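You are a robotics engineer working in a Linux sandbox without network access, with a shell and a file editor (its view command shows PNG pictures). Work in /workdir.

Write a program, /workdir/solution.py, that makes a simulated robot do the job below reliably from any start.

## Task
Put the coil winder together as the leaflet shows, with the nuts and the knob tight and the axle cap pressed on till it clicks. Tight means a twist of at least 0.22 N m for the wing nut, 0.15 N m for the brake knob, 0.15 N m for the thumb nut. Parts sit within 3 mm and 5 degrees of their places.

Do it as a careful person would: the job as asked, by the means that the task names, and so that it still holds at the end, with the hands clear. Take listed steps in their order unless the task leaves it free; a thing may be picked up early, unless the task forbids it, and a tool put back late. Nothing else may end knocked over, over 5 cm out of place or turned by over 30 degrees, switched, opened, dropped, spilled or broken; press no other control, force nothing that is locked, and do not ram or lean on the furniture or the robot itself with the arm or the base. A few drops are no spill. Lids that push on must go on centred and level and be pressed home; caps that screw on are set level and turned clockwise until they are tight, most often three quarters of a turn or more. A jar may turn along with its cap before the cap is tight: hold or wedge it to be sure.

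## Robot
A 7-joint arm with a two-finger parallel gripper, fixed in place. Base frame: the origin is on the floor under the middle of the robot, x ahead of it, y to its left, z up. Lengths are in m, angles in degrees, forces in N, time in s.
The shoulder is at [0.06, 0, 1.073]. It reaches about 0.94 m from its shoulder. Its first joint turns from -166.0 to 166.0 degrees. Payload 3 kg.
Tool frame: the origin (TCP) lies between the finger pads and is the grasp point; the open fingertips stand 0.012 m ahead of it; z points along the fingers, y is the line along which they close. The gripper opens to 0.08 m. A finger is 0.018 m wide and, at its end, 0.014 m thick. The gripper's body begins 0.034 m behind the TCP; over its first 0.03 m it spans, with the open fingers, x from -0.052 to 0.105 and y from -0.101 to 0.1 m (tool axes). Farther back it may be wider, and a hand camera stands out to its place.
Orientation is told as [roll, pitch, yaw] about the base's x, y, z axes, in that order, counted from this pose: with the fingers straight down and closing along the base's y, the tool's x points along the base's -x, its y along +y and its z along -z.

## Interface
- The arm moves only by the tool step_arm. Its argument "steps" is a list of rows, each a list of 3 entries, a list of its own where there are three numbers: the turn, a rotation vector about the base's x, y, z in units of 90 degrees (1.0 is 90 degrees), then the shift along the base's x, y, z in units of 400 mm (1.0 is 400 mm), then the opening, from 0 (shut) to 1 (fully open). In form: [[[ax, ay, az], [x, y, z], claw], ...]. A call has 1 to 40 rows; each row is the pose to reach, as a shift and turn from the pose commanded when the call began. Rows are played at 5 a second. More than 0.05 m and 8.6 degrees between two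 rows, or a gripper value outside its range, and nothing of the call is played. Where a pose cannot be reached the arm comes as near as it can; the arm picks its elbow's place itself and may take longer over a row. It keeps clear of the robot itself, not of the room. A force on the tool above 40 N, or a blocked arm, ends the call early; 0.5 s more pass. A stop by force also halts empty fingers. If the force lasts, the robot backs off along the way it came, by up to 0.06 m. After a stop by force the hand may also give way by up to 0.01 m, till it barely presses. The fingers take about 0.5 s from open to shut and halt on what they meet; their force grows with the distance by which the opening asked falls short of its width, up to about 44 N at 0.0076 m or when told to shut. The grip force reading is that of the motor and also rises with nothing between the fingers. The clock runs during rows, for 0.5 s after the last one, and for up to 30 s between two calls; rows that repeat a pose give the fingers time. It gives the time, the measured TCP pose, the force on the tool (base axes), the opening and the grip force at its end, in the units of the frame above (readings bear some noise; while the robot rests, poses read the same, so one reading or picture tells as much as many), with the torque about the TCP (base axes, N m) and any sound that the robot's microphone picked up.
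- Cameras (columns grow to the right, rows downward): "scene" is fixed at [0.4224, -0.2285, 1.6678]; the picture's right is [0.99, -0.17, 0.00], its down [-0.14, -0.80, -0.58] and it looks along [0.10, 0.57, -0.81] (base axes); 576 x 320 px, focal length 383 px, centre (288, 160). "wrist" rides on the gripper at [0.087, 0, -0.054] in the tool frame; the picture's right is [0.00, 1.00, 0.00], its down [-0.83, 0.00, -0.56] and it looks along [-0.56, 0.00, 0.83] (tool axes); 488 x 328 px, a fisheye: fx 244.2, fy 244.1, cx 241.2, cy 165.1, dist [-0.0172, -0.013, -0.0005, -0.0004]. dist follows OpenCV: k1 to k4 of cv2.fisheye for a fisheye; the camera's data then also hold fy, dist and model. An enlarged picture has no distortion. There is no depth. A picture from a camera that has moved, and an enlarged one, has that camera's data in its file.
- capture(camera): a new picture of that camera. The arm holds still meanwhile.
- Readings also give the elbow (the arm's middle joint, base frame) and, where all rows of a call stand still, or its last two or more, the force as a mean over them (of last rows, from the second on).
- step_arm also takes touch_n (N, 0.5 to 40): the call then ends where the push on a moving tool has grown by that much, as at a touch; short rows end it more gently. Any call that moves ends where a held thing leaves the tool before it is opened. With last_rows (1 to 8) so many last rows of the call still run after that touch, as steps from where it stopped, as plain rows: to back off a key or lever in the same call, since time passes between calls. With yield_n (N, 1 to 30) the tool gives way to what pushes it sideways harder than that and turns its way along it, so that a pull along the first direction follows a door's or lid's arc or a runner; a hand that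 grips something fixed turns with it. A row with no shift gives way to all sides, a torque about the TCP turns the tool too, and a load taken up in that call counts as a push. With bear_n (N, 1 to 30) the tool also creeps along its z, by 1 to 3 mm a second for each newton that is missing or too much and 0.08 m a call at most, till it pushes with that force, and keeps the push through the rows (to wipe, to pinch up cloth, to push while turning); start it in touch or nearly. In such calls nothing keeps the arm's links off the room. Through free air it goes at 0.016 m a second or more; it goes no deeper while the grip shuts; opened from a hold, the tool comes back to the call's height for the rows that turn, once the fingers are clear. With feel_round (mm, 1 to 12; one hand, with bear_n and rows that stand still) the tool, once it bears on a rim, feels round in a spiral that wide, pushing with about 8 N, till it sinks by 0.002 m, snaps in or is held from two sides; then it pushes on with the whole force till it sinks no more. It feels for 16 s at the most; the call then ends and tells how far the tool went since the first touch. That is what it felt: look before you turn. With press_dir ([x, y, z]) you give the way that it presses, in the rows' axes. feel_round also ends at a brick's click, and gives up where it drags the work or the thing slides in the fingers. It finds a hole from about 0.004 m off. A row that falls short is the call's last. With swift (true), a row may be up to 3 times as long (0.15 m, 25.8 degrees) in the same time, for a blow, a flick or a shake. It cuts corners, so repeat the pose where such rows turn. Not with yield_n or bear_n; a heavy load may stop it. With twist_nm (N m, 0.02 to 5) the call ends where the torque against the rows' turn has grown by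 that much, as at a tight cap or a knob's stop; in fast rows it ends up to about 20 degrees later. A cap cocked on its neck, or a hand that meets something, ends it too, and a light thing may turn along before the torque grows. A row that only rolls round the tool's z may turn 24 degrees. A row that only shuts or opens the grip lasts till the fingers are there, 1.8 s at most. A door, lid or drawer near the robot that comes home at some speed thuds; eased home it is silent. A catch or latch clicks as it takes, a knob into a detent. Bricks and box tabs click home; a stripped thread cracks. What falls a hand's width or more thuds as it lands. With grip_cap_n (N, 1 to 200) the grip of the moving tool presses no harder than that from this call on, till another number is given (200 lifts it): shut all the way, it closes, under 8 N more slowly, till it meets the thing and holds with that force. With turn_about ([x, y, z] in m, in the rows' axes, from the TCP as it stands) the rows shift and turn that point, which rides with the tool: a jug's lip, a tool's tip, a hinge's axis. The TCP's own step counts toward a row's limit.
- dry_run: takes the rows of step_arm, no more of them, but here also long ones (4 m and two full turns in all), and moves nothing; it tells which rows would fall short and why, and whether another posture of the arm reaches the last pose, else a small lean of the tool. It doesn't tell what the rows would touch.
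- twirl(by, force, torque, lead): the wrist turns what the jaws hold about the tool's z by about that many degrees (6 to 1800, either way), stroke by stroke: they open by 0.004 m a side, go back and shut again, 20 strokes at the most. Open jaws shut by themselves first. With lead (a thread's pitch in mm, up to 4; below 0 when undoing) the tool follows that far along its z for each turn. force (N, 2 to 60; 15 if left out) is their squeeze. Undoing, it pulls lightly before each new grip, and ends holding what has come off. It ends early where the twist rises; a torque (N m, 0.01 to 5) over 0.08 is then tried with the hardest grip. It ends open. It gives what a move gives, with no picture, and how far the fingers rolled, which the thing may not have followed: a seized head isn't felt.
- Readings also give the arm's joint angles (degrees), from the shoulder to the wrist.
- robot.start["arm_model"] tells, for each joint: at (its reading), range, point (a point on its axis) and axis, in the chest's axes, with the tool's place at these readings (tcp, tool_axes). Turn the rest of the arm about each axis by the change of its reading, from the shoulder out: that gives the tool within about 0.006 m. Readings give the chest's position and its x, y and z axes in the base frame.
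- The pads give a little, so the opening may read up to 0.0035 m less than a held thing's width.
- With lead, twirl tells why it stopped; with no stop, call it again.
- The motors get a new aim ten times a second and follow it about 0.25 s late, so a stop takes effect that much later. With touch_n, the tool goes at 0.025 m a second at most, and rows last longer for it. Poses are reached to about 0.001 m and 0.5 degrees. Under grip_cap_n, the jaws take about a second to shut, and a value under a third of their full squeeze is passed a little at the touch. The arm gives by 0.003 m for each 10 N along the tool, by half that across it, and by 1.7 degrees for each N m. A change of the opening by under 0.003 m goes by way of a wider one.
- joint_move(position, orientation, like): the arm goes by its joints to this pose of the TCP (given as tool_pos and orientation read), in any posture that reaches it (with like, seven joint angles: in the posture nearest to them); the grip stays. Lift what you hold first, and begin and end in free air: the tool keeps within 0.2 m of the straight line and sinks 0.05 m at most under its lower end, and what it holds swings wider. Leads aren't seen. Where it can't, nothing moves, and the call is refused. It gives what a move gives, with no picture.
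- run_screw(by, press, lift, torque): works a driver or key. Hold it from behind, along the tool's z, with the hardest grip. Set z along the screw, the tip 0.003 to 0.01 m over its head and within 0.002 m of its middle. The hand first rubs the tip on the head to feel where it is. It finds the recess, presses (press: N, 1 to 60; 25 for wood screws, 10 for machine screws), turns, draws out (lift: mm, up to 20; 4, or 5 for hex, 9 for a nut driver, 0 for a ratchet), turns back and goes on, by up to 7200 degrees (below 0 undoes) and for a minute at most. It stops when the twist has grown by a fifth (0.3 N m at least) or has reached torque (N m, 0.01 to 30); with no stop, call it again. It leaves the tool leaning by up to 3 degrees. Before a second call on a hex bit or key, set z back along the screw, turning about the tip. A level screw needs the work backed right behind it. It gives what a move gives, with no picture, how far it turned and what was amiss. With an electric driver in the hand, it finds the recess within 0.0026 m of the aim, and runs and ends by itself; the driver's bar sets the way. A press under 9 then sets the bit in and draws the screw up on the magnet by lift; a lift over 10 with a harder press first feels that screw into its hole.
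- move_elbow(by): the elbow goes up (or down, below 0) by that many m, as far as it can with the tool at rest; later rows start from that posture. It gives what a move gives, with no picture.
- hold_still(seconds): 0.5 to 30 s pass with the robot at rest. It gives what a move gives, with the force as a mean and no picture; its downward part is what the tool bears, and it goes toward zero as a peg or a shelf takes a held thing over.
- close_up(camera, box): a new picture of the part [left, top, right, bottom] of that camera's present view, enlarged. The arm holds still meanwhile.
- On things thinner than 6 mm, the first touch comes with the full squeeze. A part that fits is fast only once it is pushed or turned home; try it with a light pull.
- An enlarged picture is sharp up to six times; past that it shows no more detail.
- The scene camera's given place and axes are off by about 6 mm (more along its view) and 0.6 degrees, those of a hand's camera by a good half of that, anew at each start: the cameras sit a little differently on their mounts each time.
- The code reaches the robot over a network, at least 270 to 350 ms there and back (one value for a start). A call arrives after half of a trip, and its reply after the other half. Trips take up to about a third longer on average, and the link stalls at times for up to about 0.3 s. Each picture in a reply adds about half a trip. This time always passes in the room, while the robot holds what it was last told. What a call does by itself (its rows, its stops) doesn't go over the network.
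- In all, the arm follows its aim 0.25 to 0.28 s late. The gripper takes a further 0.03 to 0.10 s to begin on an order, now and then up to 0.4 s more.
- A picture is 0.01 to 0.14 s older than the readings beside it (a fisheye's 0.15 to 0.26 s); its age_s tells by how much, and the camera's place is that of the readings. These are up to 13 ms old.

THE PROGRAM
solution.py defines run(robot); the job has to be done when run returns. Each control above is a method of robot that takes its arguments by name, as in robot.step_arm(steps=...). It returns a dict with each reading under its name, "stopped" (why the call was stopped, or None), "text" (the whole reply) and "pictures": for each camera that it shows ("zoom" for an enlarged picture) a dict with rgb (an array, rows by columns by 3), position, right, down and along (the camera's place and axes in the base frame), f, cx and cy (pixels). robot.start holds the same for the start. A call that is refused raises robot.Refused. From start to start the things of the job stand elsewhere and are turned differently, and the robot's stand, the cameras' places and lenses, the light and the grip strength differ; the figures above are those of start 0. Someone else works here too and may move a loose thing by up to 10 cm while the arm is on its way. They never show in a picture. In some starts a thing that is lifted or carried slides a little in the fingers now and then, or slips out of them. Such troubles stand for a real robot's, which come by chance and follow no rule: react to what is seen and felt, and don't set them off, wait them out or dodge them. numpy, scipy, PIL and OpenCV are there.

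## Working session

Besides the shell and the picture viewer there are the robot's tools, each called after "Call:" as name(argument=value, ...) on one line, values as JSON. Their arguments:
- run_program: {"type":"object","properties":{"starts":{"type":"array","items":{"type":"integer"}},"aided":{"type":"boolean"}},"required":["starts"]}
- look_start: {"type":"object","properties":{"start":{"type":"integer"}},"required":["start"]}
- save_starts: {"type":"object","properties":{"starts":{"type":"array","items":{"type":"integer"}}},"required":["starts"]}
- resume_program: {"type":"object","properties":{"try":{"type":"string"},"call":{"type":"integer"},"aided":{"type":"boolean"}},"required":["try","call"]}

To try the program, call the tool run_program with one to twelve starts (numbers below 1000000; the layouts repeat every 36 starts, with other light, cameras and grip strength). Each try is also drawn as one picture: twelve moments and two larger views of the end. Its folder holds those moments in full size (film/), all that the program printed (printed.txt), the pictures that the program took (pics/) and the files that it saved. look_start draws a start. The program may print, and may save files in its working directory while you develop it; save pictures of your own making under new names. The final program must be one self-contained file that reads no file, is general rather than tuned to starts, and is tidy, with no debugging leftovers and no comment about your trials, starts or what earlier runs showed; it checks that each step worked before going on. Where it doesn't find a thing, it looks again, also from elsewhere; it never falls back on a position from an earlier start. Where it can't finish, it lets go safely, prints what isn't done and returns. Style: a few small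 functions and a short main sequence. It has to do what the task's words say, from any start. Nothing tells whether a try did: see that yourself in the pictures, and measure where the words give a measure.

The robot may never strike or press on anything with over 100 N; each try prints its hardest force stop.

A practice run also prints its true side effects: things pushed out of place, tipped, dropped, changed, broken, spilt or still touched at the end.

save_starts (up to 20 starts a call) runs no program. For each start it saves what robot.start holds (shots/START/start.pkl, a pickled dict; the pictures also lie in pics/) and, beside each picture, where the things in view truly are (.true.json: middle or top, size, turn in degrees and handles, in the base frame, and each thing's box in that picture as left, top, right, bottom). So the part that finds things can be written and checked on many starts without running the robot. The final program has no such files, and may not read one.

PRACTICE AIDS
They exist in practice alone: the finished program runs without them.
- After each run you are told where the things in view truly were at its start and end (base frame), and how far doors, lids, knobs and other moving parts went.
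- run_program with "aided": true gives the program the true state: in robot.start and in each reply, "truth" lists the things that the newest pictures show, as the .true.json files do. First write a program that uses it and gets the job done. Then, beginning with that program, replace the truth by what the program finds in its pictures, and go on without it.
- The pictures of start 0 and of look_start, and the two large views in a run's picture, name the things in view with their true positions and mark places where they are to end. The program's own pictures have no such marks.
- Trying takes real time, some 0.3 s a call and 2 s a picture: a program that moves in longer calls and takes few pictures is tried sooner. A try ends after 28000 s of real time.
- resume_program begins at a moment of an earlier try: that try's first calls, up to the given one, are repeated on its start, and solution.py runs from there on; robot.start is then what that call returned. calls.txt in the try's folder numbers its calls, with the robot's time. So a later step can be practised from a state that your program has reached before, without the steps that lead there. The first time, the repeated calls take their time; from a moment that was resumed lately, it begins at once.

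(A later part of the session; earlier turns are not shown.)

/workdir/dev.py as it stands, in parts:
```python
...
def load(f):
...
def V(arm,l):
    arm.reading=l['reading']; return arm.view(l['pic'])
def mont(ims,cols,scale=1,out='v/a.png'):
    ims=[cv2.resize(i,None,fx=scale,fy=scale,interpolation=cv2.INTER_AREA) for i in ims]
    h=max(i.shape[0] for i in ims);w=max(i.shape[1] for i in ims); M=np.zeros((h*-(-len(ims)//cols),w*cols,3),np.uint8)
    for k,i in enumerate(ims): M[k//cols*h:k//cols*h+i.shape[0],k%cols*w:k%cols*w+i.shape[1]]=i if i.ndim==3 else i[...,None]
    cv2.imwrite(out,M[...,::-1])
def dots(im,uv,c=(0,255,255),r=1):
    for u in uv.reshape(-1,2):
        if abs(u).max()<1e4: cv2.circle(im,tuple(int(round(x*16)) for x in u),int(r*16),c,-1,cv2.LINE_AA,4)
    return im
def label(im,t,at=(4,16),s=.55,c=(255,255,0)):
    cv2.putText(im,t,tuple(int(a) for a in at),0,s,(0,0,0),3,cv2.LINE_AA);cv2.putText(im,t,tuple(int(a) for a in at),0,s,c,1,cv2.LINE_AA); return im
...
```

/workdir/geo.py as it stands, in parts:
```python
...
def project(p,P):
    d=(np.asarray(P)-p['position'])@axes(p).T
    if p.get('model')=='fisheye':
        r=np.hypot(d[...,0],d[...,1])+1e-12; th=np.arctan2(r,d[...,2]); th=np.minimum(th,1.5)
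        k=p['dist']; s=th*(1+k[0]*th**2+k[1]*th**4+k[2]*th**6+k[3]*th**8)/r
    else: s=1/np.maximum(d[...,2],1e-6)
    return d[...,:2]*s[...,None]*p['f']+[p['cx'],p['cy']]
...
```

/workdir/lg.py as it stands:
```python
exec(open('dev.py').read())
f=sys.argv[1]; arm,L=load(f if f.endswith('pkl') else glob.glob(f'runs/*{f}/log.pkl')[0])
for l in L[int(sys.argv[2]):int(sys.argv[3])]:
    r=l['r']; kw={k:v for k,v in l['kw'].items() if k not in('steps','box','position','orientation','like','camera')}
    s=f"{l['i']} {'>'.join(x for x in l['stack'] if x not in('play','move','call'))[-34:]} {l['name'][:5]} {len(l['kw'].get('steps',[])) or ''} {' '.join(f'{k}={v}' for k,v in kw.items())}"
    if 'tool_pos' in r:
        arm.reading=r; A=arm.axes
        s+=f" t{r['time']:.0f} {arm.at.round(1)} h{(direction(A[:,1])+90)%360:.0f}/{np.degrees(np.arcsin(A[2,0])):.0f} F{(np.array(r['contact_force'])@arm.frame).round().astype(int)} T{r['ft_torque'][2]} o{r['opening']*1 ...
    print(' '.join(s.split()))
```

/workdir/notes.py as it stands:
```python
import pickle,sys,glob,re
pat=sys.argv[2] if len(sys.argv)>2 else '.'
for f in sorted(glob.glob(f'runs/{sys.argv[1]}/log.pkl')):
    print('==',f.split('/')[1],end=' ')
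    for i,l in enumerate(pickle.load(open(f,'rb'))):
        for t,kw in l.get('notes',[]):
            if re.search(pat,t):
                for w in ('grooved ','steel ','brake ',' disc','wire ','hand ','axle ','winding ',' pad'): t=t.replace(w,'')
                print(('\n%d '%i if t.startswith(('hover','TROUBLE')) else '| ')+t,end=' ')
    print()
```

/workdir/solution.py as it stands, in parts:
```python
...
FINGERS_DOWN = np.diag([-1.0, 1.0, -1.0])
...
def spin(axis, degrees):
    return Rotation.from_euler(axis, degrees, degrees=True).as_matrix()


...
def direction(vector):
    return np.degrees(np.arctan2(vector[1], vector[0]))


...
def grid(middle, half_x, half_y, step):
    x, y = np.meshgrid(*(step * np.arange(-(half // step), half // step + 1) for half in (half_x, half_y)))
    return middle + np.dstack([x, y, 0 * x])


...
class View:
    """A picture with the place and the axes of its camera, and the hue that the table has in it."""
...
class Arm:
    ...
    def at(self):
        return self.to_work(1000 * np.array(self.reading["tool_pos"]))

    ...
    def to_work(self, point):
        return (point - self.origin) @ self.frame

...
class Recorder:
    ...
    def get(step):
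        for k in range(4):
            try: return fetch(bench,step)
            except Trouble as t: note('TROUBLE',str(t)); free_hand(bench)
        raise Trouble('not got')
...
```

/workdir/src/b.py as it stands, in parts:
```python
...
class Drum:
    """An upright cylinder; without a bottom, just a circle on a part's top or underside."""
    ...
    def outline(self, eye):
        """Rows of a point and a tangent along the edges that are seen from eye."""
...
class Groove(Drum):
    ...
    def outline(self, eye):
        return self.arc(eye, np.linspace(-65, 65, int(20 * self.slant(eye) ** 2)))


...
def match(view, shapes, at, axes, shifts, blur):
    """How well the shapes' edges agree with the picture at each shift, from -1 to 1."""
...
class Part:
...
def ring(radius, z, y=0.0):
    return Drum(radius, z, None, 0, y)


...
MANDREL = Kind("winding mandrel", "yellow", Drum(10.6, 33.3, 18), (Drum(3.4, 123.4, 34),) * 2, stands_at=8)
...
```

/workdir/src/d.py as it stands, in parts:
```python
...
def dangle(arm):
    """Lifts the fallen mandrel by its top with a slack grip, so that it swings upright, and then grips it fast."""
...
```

```bash
cd /workdir; cat > /tmp/a.py <<'E'
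exec(open('dev.py').read())
ims=[];D=[]
for s in (4,82,2):
    arm,L=load(f'runs/028_start{s}/log.pkl')
    for l in L:
        for t,kw in l.get('notes',[]):
            if t=='dangle scene':
                p=L[l['i']-2]; v=V(arm,p)
                T=[]
                for q in (L[l['i']-6],L[l['i']-4],p,l,L[l['i']+3]):
                    tr=[x for x in (q['r'].get('truth') or []) if 'mandrel' in x['name']]
                    if tr: T.append((arm.to_work(1000*np.array(tr[0].get('position') or tr[0].get('centre') or tr[0].get('center')))-arm.at)@arm.axes)
                print(s,l['i'],*[t[[0,2]].round(1) for t in T], tr[0] if len(D)==0 and tr else '')
                D.append((p['pic'],arm.mount_at,arm.mount_axes,T,arm.wood))
                ims.append(label(cv2.resize(p['pic']['rgb'],(360,360))[:,90:270].copy(),f"{s} {l['i']}"))
pickle.dump(D,open('/tmp/dangle.pkl','wb'))
mont(ims,7)
E
python3 /tmp/a.py
```

```text
4 238 [ 6.1 60. ] [ 6.1 60. ] [ 6.1 60. ] [ 6.1 60. ] [ 6.1 61. ] {'name': 'winding mandrel', 'centre': [0.724, 0.433, 0.81], 'size': [0.021, 0.021, 0.124], 'yaw': 58.0, 'tilt': 16, 'foot_top_z': [0.747, 0.874]}
4 310 [ 0.1 62.4] [ 0.1 62.4] [ 0.1 62.4] [ 0.1 62.4] [ 0.1 62.4] 
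4 401 [-13.   53.5] [-13.   53.5] [-13.   53.5] [-13.   53.5] [-13.   53.5] 
4 470 [-4.5 58.8] [-4.5 58.8] [-4.5 58.8] [-4.5 58.8] [-4.5 58.8] 
4 540 [-41.1  12.1] [-41.1  14.1] [-3.  59.1] [-3.  59.1] [-3.  59.1] 
4 640 [ 4.6 60.4] [ 4.6 60.4] [ 4.6 60.4] [ 4.6 60.4] [ 4.6 61.4] 
4 712 [ 5.3 60.2] [ 5.3 60.2] [ 5.3 60.2] [ 5.3 60.2] [ 5.3 60.2] 
4 782 [42.5  6.7] [42.5  6.7] [42.5  6.7] [42.5  6.7] [41.5  7.7] 
4 873 [42.5  7.9] [42.5  7.9] [42.5  7.9] [42.5  7.9] [42.5  7.9] 
82 155 [ 3.1 56.8] [ 3.1 56.8] [ 3.1 56.8] [ 3.1 56.8] [ 3.1 56.8] 
82 404 [-8.3 64.3] [-8.3 64.3] [-8.3 64.3] [-8.3 64.3] [-8.3 64.3] 
82 456 [-9.1 63.7] [-9.1 63.7] [-9.1 63.7] [-9.1 63.7] [-9.1 64.7] 
82 623 [-4.6 60.6] [-4.6 60.6] [-4.6 60.6] [-4.6 60.6] [-4.6 60.6] 
2 170 [-2.1 53.6] [-2.1 53.6] [-2.1 53.6] [-2.1 53.6] [-2.1 53.6] 
```

View /workdir/v/a.png

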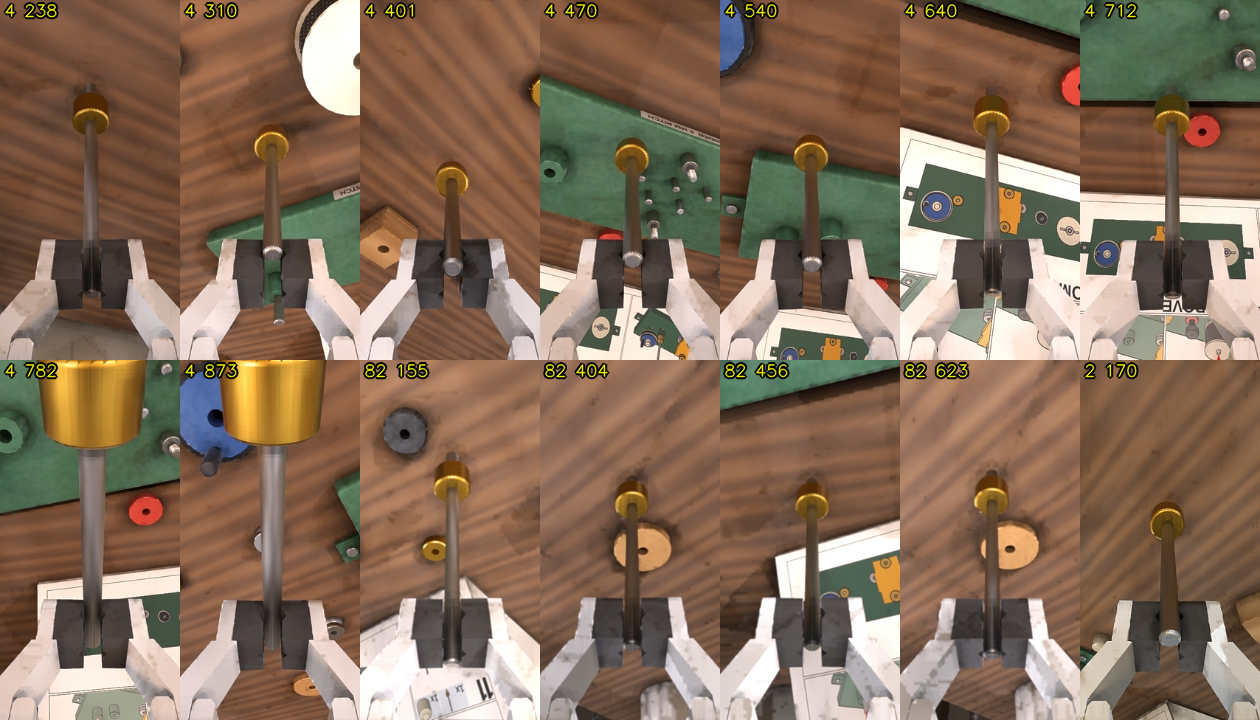

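```bash
cd /workdir; cat > /tmp/a.py <<'E'
exec(open('dev.py').read())
D=[]
for s in (4,82,2):
    arm,L=load(f'runs/028_start{s}/log.pkl')
    for l in L:
        for t,kw in l.get('notes',[]):
            if t=='dangle scene':
                p=L[l['i']-2]; v=V(arm,p); tr=[x for x in p['r']['truth'] if 'mandrel' in x['name']][0]
                D.append((p['pic'],arm.mount_at,arm.mount_axes,(arm.to_work(1000*np.array(tr['centre']))-arm.at)@arm.axes,tr.get('tilt',0),arm.wood))
pickle.dump(D,open('/tmp/dangle.pkl','wb'))
E
python3 /tmp/a.py; cat > t15.py <<'E'
exec(open('dev.py').read())
ims=[]
SH=(MANDREL.body,MANDREL.body,MANDREL.marks[0],ring(3.4,123.4),Drum(4,6,.5))
def fit_swung(view):
    part=Part(MANDREL,np.array([0,0,121.]),FINGERS_DOWN)
    for span,swing,step,pivot in ((14,100,2,112),(4,5,.8,26),(1.5,1.5,.3,26)):
        shifts,fits=grid(0,span,span,step).reshape(-1,3)[:,[0,2,1]],[]
        shifts=np.vstack([shifts+[0,y,0] for y in ((0,) if step>1 else (-step/2,0,step/2))])
        for angle in np.arange(-swing,swing+.1,step):
            axes=spin('y',angle)@part.axes; at=part.at+pivot*(part.axes-axes)[:,2]
            sc=match(view,SH,at,axes,shifts,max(1,round(1.5*step)))
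            fits.append(Part(MANDREL,at+shifts[sc.argmax()],axes,sc.max()))
        part=max(fits,key=lambda p:p.score)
    return part
for pic,ma,mx,c,tilt,wood in pickle.load(open('/tmp/dangle.pkl','rb')):
    v=View(pic,ma,mx,wood); t=time.time(); p=fit_swung(v); a=p.axes[:,2]
    print(round(p.score,2),(p.at+62*a-c).round(1),round(direction([-a[2],a[0]]),1),tilt,round(time.time()-t,1),pic['rgb'].shape)
    im=dots(v.rgb.copy(),v.project(outline(v.at,SH,p.at,p.axes)[0]),r=.7); w=im.shape[1]; ims.append(im[80:,w//2-70:w//2+70])
mont(ims,7)
E
python3 t15.py
```

```text
0.39 [-1.3 -0.7  5.8] -11.9 16 0.4 (488, 488, 3)
0.43 [-2.3  0.   2.7] 9.2 10 0.4 (488, 488, 3)
0.47 [-4.6  0.3  4.9] 21.3 22 0.4 (488, 488, 3)
0.51 [-4.   0.5  4.8] 13.0 14 0.4 (488, 488, 3)
0.48 [-4.  -0.3  3.5] 11.3 12 0.3 (488, 488, 3)
0.4 [-3.1 -0.2  9.4] -12.1 15 0.3 (488, 488, 3)
0.34 [-1.3  0.2  5.9] -11.8 15 0.4 (488, 488, 3)
0.25 [-1.1  0.3  5.7] -98.0 94 0.4 (488, 488, 3)
0.22 [-0.4  0.1  1.4] -94.3 93 0.4 (488, 488, 3)
0.34 [-1.3  0.   5.5] -8.7 12 0.4 (488, 488, 3)
0.44 [-0.4  0.2  1.6] -0.2 1 0.4 (488, 488, 3)
0.39 [-1.   0.2  2.5] 0.3 1 0.3 (488, 488, 3)
0.43 [0.9 0.2 0.5] -2.3 5 0.4 (488, 488, 3)
0.48 [-1.9 -0.1  1.5] 12.2 13 0.3 (488, 488, 3)
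```

View /workdir/v/a.png

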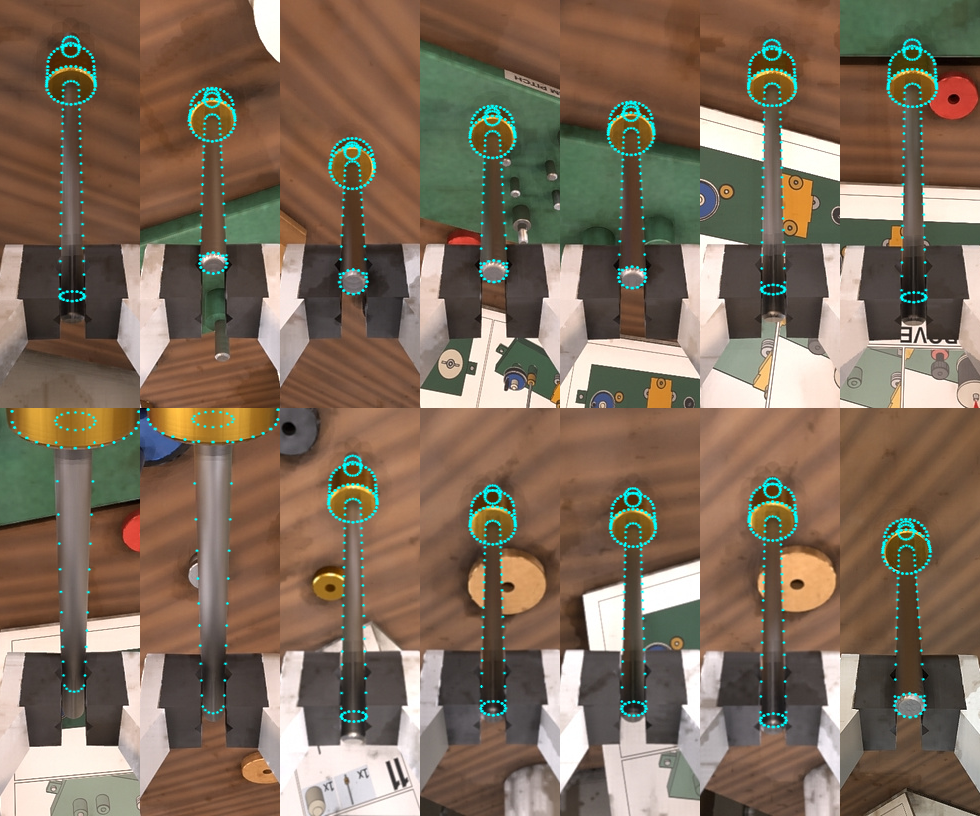

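```bash
cd /workdir; cat > /tmp/a.py <<'E'
exec(open('t15.py').read().split('for pic,ma')[0])
D=[(View(pic,ma,mx,wood),c,tilt) for pic,ma,mx,c,tilt,wood in pickle.load(open('/tmp/dangle.pkl','rb')) if tilt<50]
for cr,ct,cb,rr in ((10.5,33.3,18,3.0),(10.3,33.3,18.5,3.0),(10.3,33.3,18.5,3.25),(10.1,33.5,18.5,3.25),(10.3,33.5,18,3.4),(10.0,34,18,3.2)):
    b=Drum(cr,ct,cb); SH=(b,b,Drum(rr,123.6,34),Drum(rr,123.6,34),ring(rr-.6,124))
    E=[]
    for v,c,tilt in D:
        p=fit_swung(v); a=p.axes[:,2]; E.append([p.score,*(p.at+62*a-c)[[0,2]],abs(direction([-a[2],a[0]]))-tilt])
    E=np.array(E); print(cr,ct,cb,rr,E.mean(0),E.std(0),E[:,2].round())
E
python3 /tmp/a.py; cat > /tmp/b.py <<'E'
exec(open('dev.py').read())
D=pickle.load(open('/tmp/dangle.pkl','rb'))
mont([D[k][0]['rgb'][100:420,204:284] for k in (0,5,9,10,3)]+[D[8][0]['rgb'][0:420,154:334][:320,50:130]],6,2.8)
E
python3 /tmp/b.py
```

```text
10.5 33.3 18 3.0 [ 0.47  2.01 -1.67 -1.49] [0.05 1.62 1.73 2.98] [-3. -1.  1.  0. -0. -5. -3. -2.  0. -2. -2. -3.]
10.3 33.3 18.5 3.0 [ 0.5   2.85 -2.67 -1.18] [0.04 1.31 1.21 2.74] [-2. -2. -1. -1. -1. -5. -3. -4. -2. -3. -4. -3.]
10.3 33.3 18.5 3.25 [ 0.5   1.04 -0.77 -0.9 ] [0.05 1.27 1.25 1.4 ] [-1. -1.  2.  1. -0. -2. -2. -2. -1.  0. -2. -1.]
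10.1 33.5 18.5 3.25 [ 0.49  1.56 -1.19 -1.07] [0.05 1.63 1.62 1.84] [-2. -1.  1.  1. -1. -3. -3. -3. -2.  1. -2. -0.]
10.3 33.5 18 3.4 [ 0.47 -1.97  2.03  0.85] [0.05 2.64 2.4  2.3 ] [-1.  0.  4.  2.  1.  3.  4.  3.  1.  8. -1.  2.]
10.0 34 18 3.2 [ 0.47  1.04 -0.97 -0.03] [0.05 2.39 2.25 2.06] [-4. -2.  0. -0. -2.  1.  0. -4. -3.  4. -1. -1.]
```

View /workdir/v/a.png

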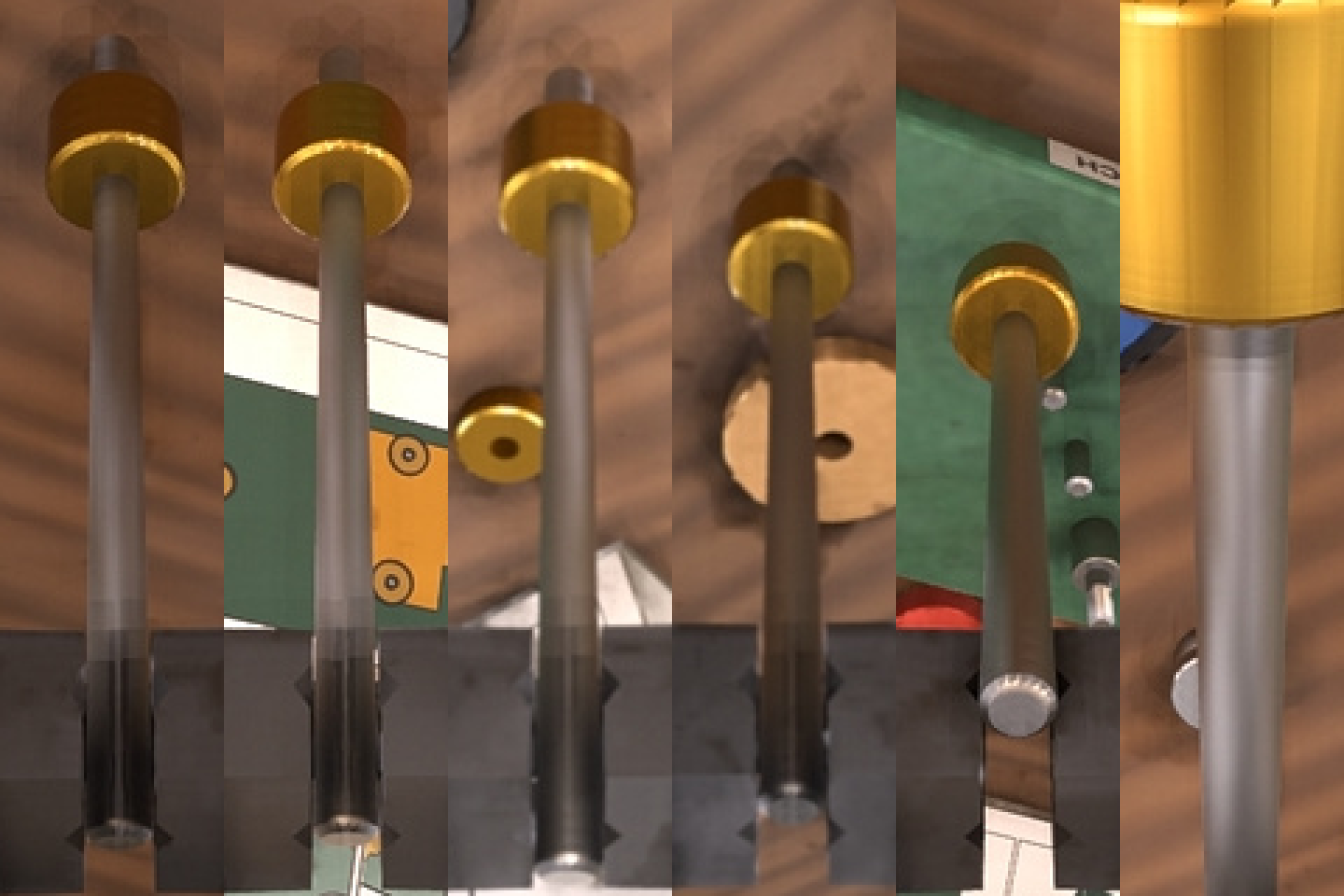

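```bash
cd /workdir; cat > fs.py <<'E'
import pickle,glob,sys,os
for f in sorted(glob.glob(f'runs/{sys.argv[1]}/log.pkl')):
    L=pickle.load(open(f,'rb'))
    for i,l in enumerate(L):
        s=l['r'].get('stopped') or ''
        if s and ('40 N' in s or 'blocked' in s or ('force' in s and not {'touch_n','twist_nm','feel_round'}&set(l['kw']))):
            print(f,i,s[:150],flush=True); os.system(f'python3 lg.py {f} {i-3} {i+2} | grep -v dry_r')
E
python3 fs.py '028_start*'; python3 notes.py '028_start[5689]' 'felt |drag|TROUBLE|recheck' | grep -o -E "(== [0-9_a-z]*|\| felt [-0-9][^|]*|drag[^|]*|recheck[^|]*|TROUBLE[^|]*)"; python3 notes.py '028_start[14]4' '^felt |drag|TROUBLE|recheck|stray|down'
```

```text
runs/028_start4/log.pkl 604 stopped in row 23: the force on the tool passed its limit at 40 N (the readings are from after the stop); the commanded pose is now the measured one
601 fetch>drag>approach>travel>descend step_ 7 t1163 [ 72.2 50.1 126.1] h250/0 F[0 0 0] T-0.01 o0.1 q-6,123,15
602 carry_out>fetch>drag>feel step_ 15 touch_n=5 t1167 [72. 48.7 58.8] h250/0 F[ 0 -1 0] T-0.01 o0.1 q-5,122,14
603 carry_out>fetch>drag>feel step_ 19 touch_n=2 t1171 [72.9 49.8 52.2] h250/0 F[0 0 0] T0.0 o0.1 q-5,122,14 stopped in row 13: the force on the tool changed by as much as was ask
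604 carry_out>fetch>drag step_ 40 bear_n=6 press_dir=[0, 0, -1] t1176 [173.1 50. 28.2] h251/0 F[-1 -3 5] T-0.02 o0.1 q-5,118,2 stopped in row 23: the force on the tool passed its limit at 40 N (the
605 carry_out>fetch>drag step_ 4 t1178 [171.2 51.2 58. ] h251/0 F[0 0 0] T-0.02 o0.1 q-5,119,3
runs/028_start44/log.pkl 218 stopped in row 3: the force on the tool passed its limit at 40 N (the readings are from after the stop); the commanded pose is now the measured one
215 carry_out>set_on>feel step_ 9 touch_n=5 t340 [ 0.4 -9.9 45.3] h220/-0 F[ 0 -1 0] T-0.02 o21.0 q6,120,59 stopped in row 7: the force on the tool changed by as much as was aske
216 carry_out>slide_down>find_post step_ 2 bear_n=8 press_dir=[0, 0, -1] feel_round=4 grip_cap_n=200 t358 [ 0.4 -11.4 40.6] h223/-1 F[ 5 15 5] T-0.13 o20.9 q7,122,55
217 carry_out>let_go>fingers step_ 2 grip_cap_n=200 t359 [ 0.2 -11.2 40.7] h223/-1 F[-1 0 0] T0.0 o28.6 q7,122,55
218 carry_out>let_go step_ 6 t361 [ 1.3 -14. 40.8] h223/-1 F[0 0 0] T0.0 o28.6 q7,123,55 stopped in row 3: the force on the tool passed its limit at 40 N (the
219 carry_out>inspect>look>settle hold_ seconds=0.5 t362 [ 1.4 -14. 41.1] h223/-1 F[0 0 0] T0.01 o28.6 q7,123,55
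runs/028_start82/log.pkl 313 stopped in row 4: the force on the tool passed its limit at 40 N (the readings are from after the stop); the commanded pose is now the measured one
310 fetch>drag>approach>travel>descend step_ 7 t630 [374.2 82.5 105.6] h230/0 F[0 0 0] T-0.01 o0.0 q-18,97,-3
311 carry_out>fetch>drag>feel step_ 16 touch_n=5 t635 [372.8 83.3 31.9] h230/0 F[0 0 0] T0.0 o0.0 q-16,95,-4
312 carry_out>fetch>drag>feel step_ 19 touch_n=2 t640 [373.1 83.3 20.2] h230/0 F[0 0 1] T-0.02 o0.0 q-16,94,-4
313 carry_out>fetch>drag step_ 7 bear_n=6 press_dir=[0, 0, -1] t641 [382.3 83.9 20.2] h230/0 F[0 1 1] T0.0 o0.0 q-16,92,-5 stopped in row 4: the force on the tool passed its limit at 40 N (the
314 carry_out>fetch>drag step_ 4 t643 [381.5 85. 49.6] h230/0 F[-1 0 0] T-0.01 o0.0 q-17,94,-4
== 028_start5
| felt 13.6 [ -0.2 -0.1 -13.6] it sank and bears again, or is h 
| felt 14.5 [ -0.2 -0.5 -14.5] it sank and bears again, or is h 
recheck wing nut 0.33 [ 0. 0.4 -1. ] [0. 0. 1.] 
== 028_start6
| felt 6.4 [-0.1 0. -6.4] 
TROUBLE roller it has slid in the fingers [ 30.4 -11. 60.4] 
TROUBLE thumb nut the fingers did not get hold of it [382.3 -74.4 15. ] 
| felt 34.8 [ -0.8 0.8 -34.8] it sank and bears again, or is h 
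== 028_start8
== 028_start9
| felt 14.6 [ 0.2 -1.2 -14.6] it sank and bears again, or is h 
| felt 42.8 [ -0.3 -0.4 -42.8] it sank and bears again, or is h 
recheck knob 0.57 [0. 0.4 1. ] [0. 0. 1.] 
| felt 7.67 [-3.4 -1.9 -7.7] it sank and bears again, or is h 
== 028_start14 | felt 17.4 [ -0.7 0. -17.4] it sank and bears again, or is h | felt 43.0 [ -0.4 -0.5 -43. ] it sank and bears again, or is h | felt 34.6 [ -0.3 -0.2 -34.6] it sank and bears again, or is h | down spring [-250. -70. 0.] 8.0 0 [-0.1 -0.1 -0.4] 
817 TROUBLE spring it has slid in the fingers [-72.8 0.5 90.5] | down spring [ 30. -130. 0.] 0.0 0 [ 0. 0.2 -0.2] 
1086 TROUBLE wheel the fingers did not get hold of it [ 141.6 -132.6 14.8] | stray wheel 0.85 [ 146.3 -189. 0. ] 0.0 [ 144.8 -186. 0. ] 
== 028_start44 | felt 14.3 [ 0.5 -0.1 -14.3] it sank and bears again, or is h 
171 TROUBLE roller it slipped out of the fingers [ 0.8 -9.7 66.6] | stray roller 0.76 [-41.4 -76.6 16. ] 0.0 [-50.4 -67.6 0. ] 11:0.59 12:0.59 | felt 5.88 [-0.2 -0.5 -5.9] | felt 7.28 [-0. -0.4 -7.3] 
289 TROUBLE roller cover it slipped out of the fingers [243.7 -55.7 40.2] | stray roller cover 0.98 [243.5 -55.7 0. ] 0.0 [244.9 -54.2 0. ] 
325 TROUBLE roller cover it slipped out of the fingers [244.8 -54.1 90.3] | stray roller cover 1.04 [243.1 -56.5 0. ] 0.0 [244.6 -54.6 0. ] 
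635 TROUBLE felt it slipped out of the fingers [58.3 24.5 84.8] | stray felt 1.03 [216.4 50.2 0. ] 0.0 [216.4 52.8 0. ] 
1021 TROUBLE mandrel it slipped out of the fingers [-276.2 -96.2 145.7] | stray mandrel 0.68 [-275.4 -94.1 8. ] 0.0 [-287. -76.5 0. ] 94:0.16 
```

```bash
cd /workdir; cat > /tmp/a.py <<'E'
import pickle,glob
for f in sorted(glob.glob('runs/02[18]_start*/log.pkl')):
    L=pickle.load(open(f,'rb')); last={}
    for i,l in enumerate(L):
        for t,kw in l.get('notes',[]):
            k=t.split()[0]; 
            if k=='felt' and 'mandrel' not in last['held'] or k=='felt' and '028_start9' in f: print(f[5:16],i,last['held'][5:],last['aim'],last['depth'],L[i-1]['r']['contact_force'],t[:26],round(l['r']['time']-L[i-1]['r']['time']))
            last[k]=t
E
python3 /tmp/a.py; python3 lg.py 028_start44 219 226
```

```text
021_start1/ 382 felt pad 0.38 [0. 0. 0.] 26.9 aim [-0.6 0.6 3.1] 310 depth 0.5 [0.2, -0.4, 0.0] felt 42.3 [ -0. 0.4 -42.3] 6
021_start10 151 grooved roller 0.54 [ 0. 0. -0.] 21.5 aim [-0.3 -0. 3.3] 200 depth 0.7 [-0.2, -0.1, -0.6] felt 14.0 [ 0.9 -0.2 -14.  8
021_start10 218 grooved roller 0.54 [0. 0. 0.] 21.3 aim [0.2 0.7 3.4] 0 depth 1.1 [0.6, 0.5, -0.3] felt 7.0 [ 0.1 -0.1 -7. ] 18
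021_start2/ 190 grooved roller 0.49 [0.1 0. 0. ] 21.0 aim [0.1 0.2 3.7] 340 depth 0.7 [-0.8, 0.4, 0.9] felt 13.8 [ 0.2 0.1 -13.8] 3
021_start5/ 150 grooved roller 0.53 [ 0. -0. 0.] 21.4 aim [-0.5 0.7 2.6] 210 depth 0.5 [0.0, -0.5, 0.7] felt 4.89 [ 0.1 -0.5 -4.9] 6
021_start5/ 219 roller cover 0.56 [-0.1 -0. 0. ] 57.9 aim [-0.1 -0.6 2.7] 270.12 depth 1.6 [0.9, 0.2, -0.5] felt 14.8 [ 0. -0.6 -14.8] 18
021_start5/ 457 felt pad 0.4 [0. 0. 0.] 26.3 aim [0.6 0.6 2.9] 30 depth 1.6 [-0.1, 0.3, 0.0] felt 34.2 [ 0. 0.7 -34.2]  8
021_start7/ 172 grooved roller 0.55 [-0. 0.1 0. ] 21.6 aim [0.8 0.2 2.8] 180 depth 1.2 [-1.8, 0.0, -0.9] felt 6.68 [-0.3 -0.8 -6.7] 18
021_start7/ 242 roller cover 0.51 [ 0.2 -0.1 0. ] 58.3 aim [-0.5 0.3 3.6] 270.07 depth 1.1 [-1.0, -1.0, 0.1] felt 14.3 [ 0. 0.1 -14.3]  3
021_start7/ 674 hand wheel 0.37 [ 0.1 -0. -0. ] 57.5 aim [ 0.5 -0.2 2.8] 179.82 depth 1.2 [-1.9, 0.8, -0.2] felt 24.1 [ 0.5 -0.5 -24.1 9
028_start1/ 396 felt pad 0.42 [ 0.2 -0. -0. ] 27.0 aim [ 0.1 -0.3 2.6] 200 depth 2.4 [2.8, 2.5, 1.7] felt 34.2 [ -0.6 0.5 -34.2 10
028_start14 122 grooved roller 0.56 [0. 0. 0.] 21.3 aim [0.2 0.3 3.5] 200 depth 0.9 [-0.1, -0.2, 0.4] felt 17.4 [ -0.7 0. -17.4] 12
028_start14 738 felt pad 0.46 [-0.2 -0. -0. ] 26.7 aim [-0.3 0.2 2.9] 20 depth 0.7 [-0.8, 0.5, -0.7] felt 43.0 [ -0.4 -0.5 -43. 8
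028_start14 768 felt pad 0.41 [-0.1 -0.1 -0. ] 27.2 aim [-0.3 0.3 2.8] 30 depth 1.1 [-0.9, 0.2, -0.5] felt 34.6 [ -0.3 -0.2 -34. 5
028_start44 125 grooved roller 0.53 [ 0.1 -0. -0. ] 20.9 aim [-0.1 -0. 2.9] 200 depth 0.79 [0.2, -0.3, 0.0] felt 14.3 [ 0.5 -0.1 -14.3 8
028_start44 216 grooved roller 0.48 [-0. -0.1 -0. ] 21.0 aim [0.1 0.1 2.9] 220 depth 1.2 [-0.2, -0.6, -0.5] felt 5.88 [-0.2 -0.5 -5.9] 18
028_start44 244 grooved roller 0.57 [0. 0. 0.] 21.1 aim [ 0.1 -0.1 3.5] 180 depth 0.5 [0.4, -0.8, 0.0] felt 7.28 [-0. -0.4 -7.3] 18
028_start5/ 229 grooved roller 0.5 [0. 0. 0.] 21.3 aim [ 0.2 -0.5 3.7] 330 depth 1.9 [1.1, 0.5, 0.2] felt 13.6 [ -0.2 -0.1 -13. 8
028_start5/ 257 roller cover 0.52 [0.1 0.4 0. ] 58.5 aim [0.2 0.8 4. ] 270.06 depth 0.6 [-0.1, 0.8, 0.4] felt 14.5 [ -0.2 -0.5 -14. 3
028_start6/ 149 grooved roller 0.51 [0. 0. 0.] 20.8 aim [0.6 0.6 3.5] 0 depth 0.8 [-0.8, 0.2, 0.9] felt 6.4 [-0.1 0. -6.4] 18
028_start6/ 548 felt pad 0.46 [ 0. 0. -0.] 26.8 aim [0.8 0.3 2.6] 310 depth 0.6 [0.0, 0.0, 0.5] felt 34.8 [ -0.8 0.8 -34.8 4
028_start9/ 252 roller cover 0.52 [ 0.1 0. -0. ] 58.2 aim [0.3 0.3 2.7] 270.19 depth 1.2 [-0.1, 0.6, 0.0] felt 14.6 [ 0.2 -1.2 -14.6 7
028_start9/ 662 felt pad 0.38 [-0.1 -0. 0. ] 26.7 aim [-0.3 -0.5 3.5] 30 depth 1.1 [-0.6, 0.0, 0.1] felt 42.8 [ -0.3 -0.4 -42. 5
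028_start9/ 1022 winding mandrel 0.25 [-0.7 0.1 -0. ] 6.1 aim [-3.4 -1.4 3.1] 20 depth 0.24 [-0.4, -0.3, 0.5] felt 7.67 [-3.4 -1.9 -7.7] 13
219 carry_out>inspect>look>settle hold_ seconds=0.5 t362 [ 1.4 -14. 41.1] h223/-1 F[0 0 0] T0.01 o28.6 q7,123,55
220 carry_out>inspect>look close
221 sp>good_poses><genexpr>>can_follow dry_r 3
222 proach>travel><genexpr>>can_follow dry_r 4
223 rry_out>fetch>grip>approach>travel step_ 3 t365 [ 2.9 -14.7 105.2] h223/-1 F[0 0 0] T-0.03 o35.9 q9,125,53
224 >grip>approach>travel>anchor>swing joint t366 [ 1.3 -14. 105.3] h223/-1 F[ 0 0 -2] T-0.02 o35.9 q9,124,53
225 rry_out>fetch>grip>approach>travel step_ 6 t368 [ 96.9 -192. 103. ] h210/0 F[0 0 0] T-0.05 o35.9 q5,157,52
```

```bash
cd /workdir; cat > /tmp/a.py <<'E'
exec(open('dev.py').read())
arm,L=load('runs/028_start9/log.pkl')
for l in L[1000:1028]:
    r=l['r']
    if 'tool_pos' in r:
        arm.reading=r; print(l['i'],l['stack'][-3:-1],l['name'][:5],arm.at.round(1),np.degrees(arm.axes[:2,2]).round(1),r['joint angles'],[t for t,k in l.get('notes',[])])
E
python3 /tmp/a.py; python3 notes.py '028_start*' 'held mand|^aim' | grep -o -E "held mandrel[^|]*\| aim[^|]*" | head -40 | grep -v -E "mandrel 0\.[01]"
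```

```text
1000 ['travel', 'move'] step_ [132.5  24.6 191.2] [0. 0.] [6.2, 34.5, 36.1, 98.2, -24.0, 55.2, -103.7] []
1001 ['travel', 'anchor'] joint [133.2  24.3 191.5] [0. 0.] [6.1, 34.5, 36.1, 98.3, -24.0, 55.1, -103.7] []
1002 ['travel', 'move'] step_ [-283.    87.4  191.4] [5.2 6. ] [52.6, 59.3, 34.9, 55.1, -39.1, 71.9, -100.6] []
1003 ['approach', 'look'] hold_ [-283.2   87.1  190.9] [5.1 6.1] [52.5, 59.2, 35.0, 55.4, -39.1, 71.7, -100.5] []
1005 ['approach', 'move'] step_ [-283.2   87.   190.9] [5.2 6. ] [52.5, 59.2, 35.0, 55.4, -39.1, 71.7, -100.5] []
1006 ['grip', 'feel'] step_ [-282.9   88.   120.3] [5.1 6. ] [53.0, 64.3, 32.9, 56.2, -40.6, 65.8, -99.3] []
1007 ['grip', 'fingers'] step_ [-282.9   88.   120.5] [5.1 6. ] [53.0, 64.3, 32.9, 56.2, -40.6, 65.8, -99.3] []
1008 ['sight_held', 'look'] hold_ [-282.9   88.   120.5] [5.1 6.1] [53.0, 64.3, 32.9, 56.2, -40.6, 65.8, -99.3] []
1010 ['fetch', 'move'] step_ [-283.1   88.   146.7] [5.1 6.1] [52.8, 62.1, 33.5, 56.3, -39.8, 67.7, -99.7] []
1013 ['travel', 'move'] step_ [-282.2   88.3  177. ] [5.1 6. ] [52.8, 60.1, 34.0, 55.3, -38.8, 70.5, -100.7] []
1014 ['travel', 'move'] step_ [-242.5  -85.4  176.2] [5.1 6. ] [33.3, 29.4, 43.4, 112.1, -37.1, 48.9, -87.0] []
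1015 ['travel', 'move'] step_ [109.8 -20.3 178.8] [-0.   0.1] [4.6, 27.6, 36.5, 110.8, -21.5, 48.5, -102.6] []
1016 ['travel', 'move'] step_ [109.5   6.1 178. ] [0.1 0. ] [7.4, 31.8, 35.3, 104.2, -23.1, 51.3, -101.9] []
1017 ['descend', 'feel'] step_ [108.8   7.6 161.8] [0.1 0. ] [8.1, 33.5, 34.4, 104.1, -24.2, 49.8, -101.1] []
1018 ['sight_held', 'look'] hold_ [108.8   7.6 162. ] [0.1 0. ] [8.1, 33.5, 34.4, 104.1, -24.2, 49.8, -101.1] []
1020 ['set_on', 'feel'] step_ [109.7   8.3 150.8] [0.1 0. ] [8.5, 34.7, 33.8, 104.0, -25.0, 48.8, -100.8] ['aim [-3.4 -1.4 3.1] 20']
1021 ['set_on', 'feel'] step_ [110.6   8.1 147.5] [0.1 0.1] [8.5, 35.0, 33.6, 104.1, -25.1, 48.5, -100.8] ['depth 0.24']
1022 ['slide_down', 'find_post'] step_ [110.8   5.3 140. ] [-0.6  1.5] [7.6, 35.0, 33.9, 106.0, -25.6, 45.4, -102.0] ['felt 7.67 [-3.4 -1.9 -7.7] it sank and bears again, or is h']
1023 ['slide_down', 'feel'] step_ [110.6   5.5 139.6] [-0.6  1.5] [7.6, 35.1, 33.9, 105.9, -25.6, 45.3, -102.0] []
1024 ['slide_down', 'feel'] step_ [110.6   5.8 139.6] [-0.5  1.5] [7.7, 35.1, 33.8, 105.9, -25.6, 45.4, -101.9] []
1025 ['slide_down', 'feel'] step_ [110.5   5.7 139.5] [-0.5  1.5] [7.7, 35.0, 33.9, 106.0, -25.6, 45.3, -101.9] ['left 9.6']
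1026 ['let_go', 'fingers'] step_ [111.    5.  139.6] [-0.5  1.5] [7.6, 35.0, 33.9, 106.1, -25.6, 45.3, -102.0] []
1027 ['carry_out', 'let_go'] step_ [111.5   5.7 199.3] [-0.5  1.5] [5.3, 29.5, 37.1, 105.1, -21.5, 51.2, -104.5] []
```

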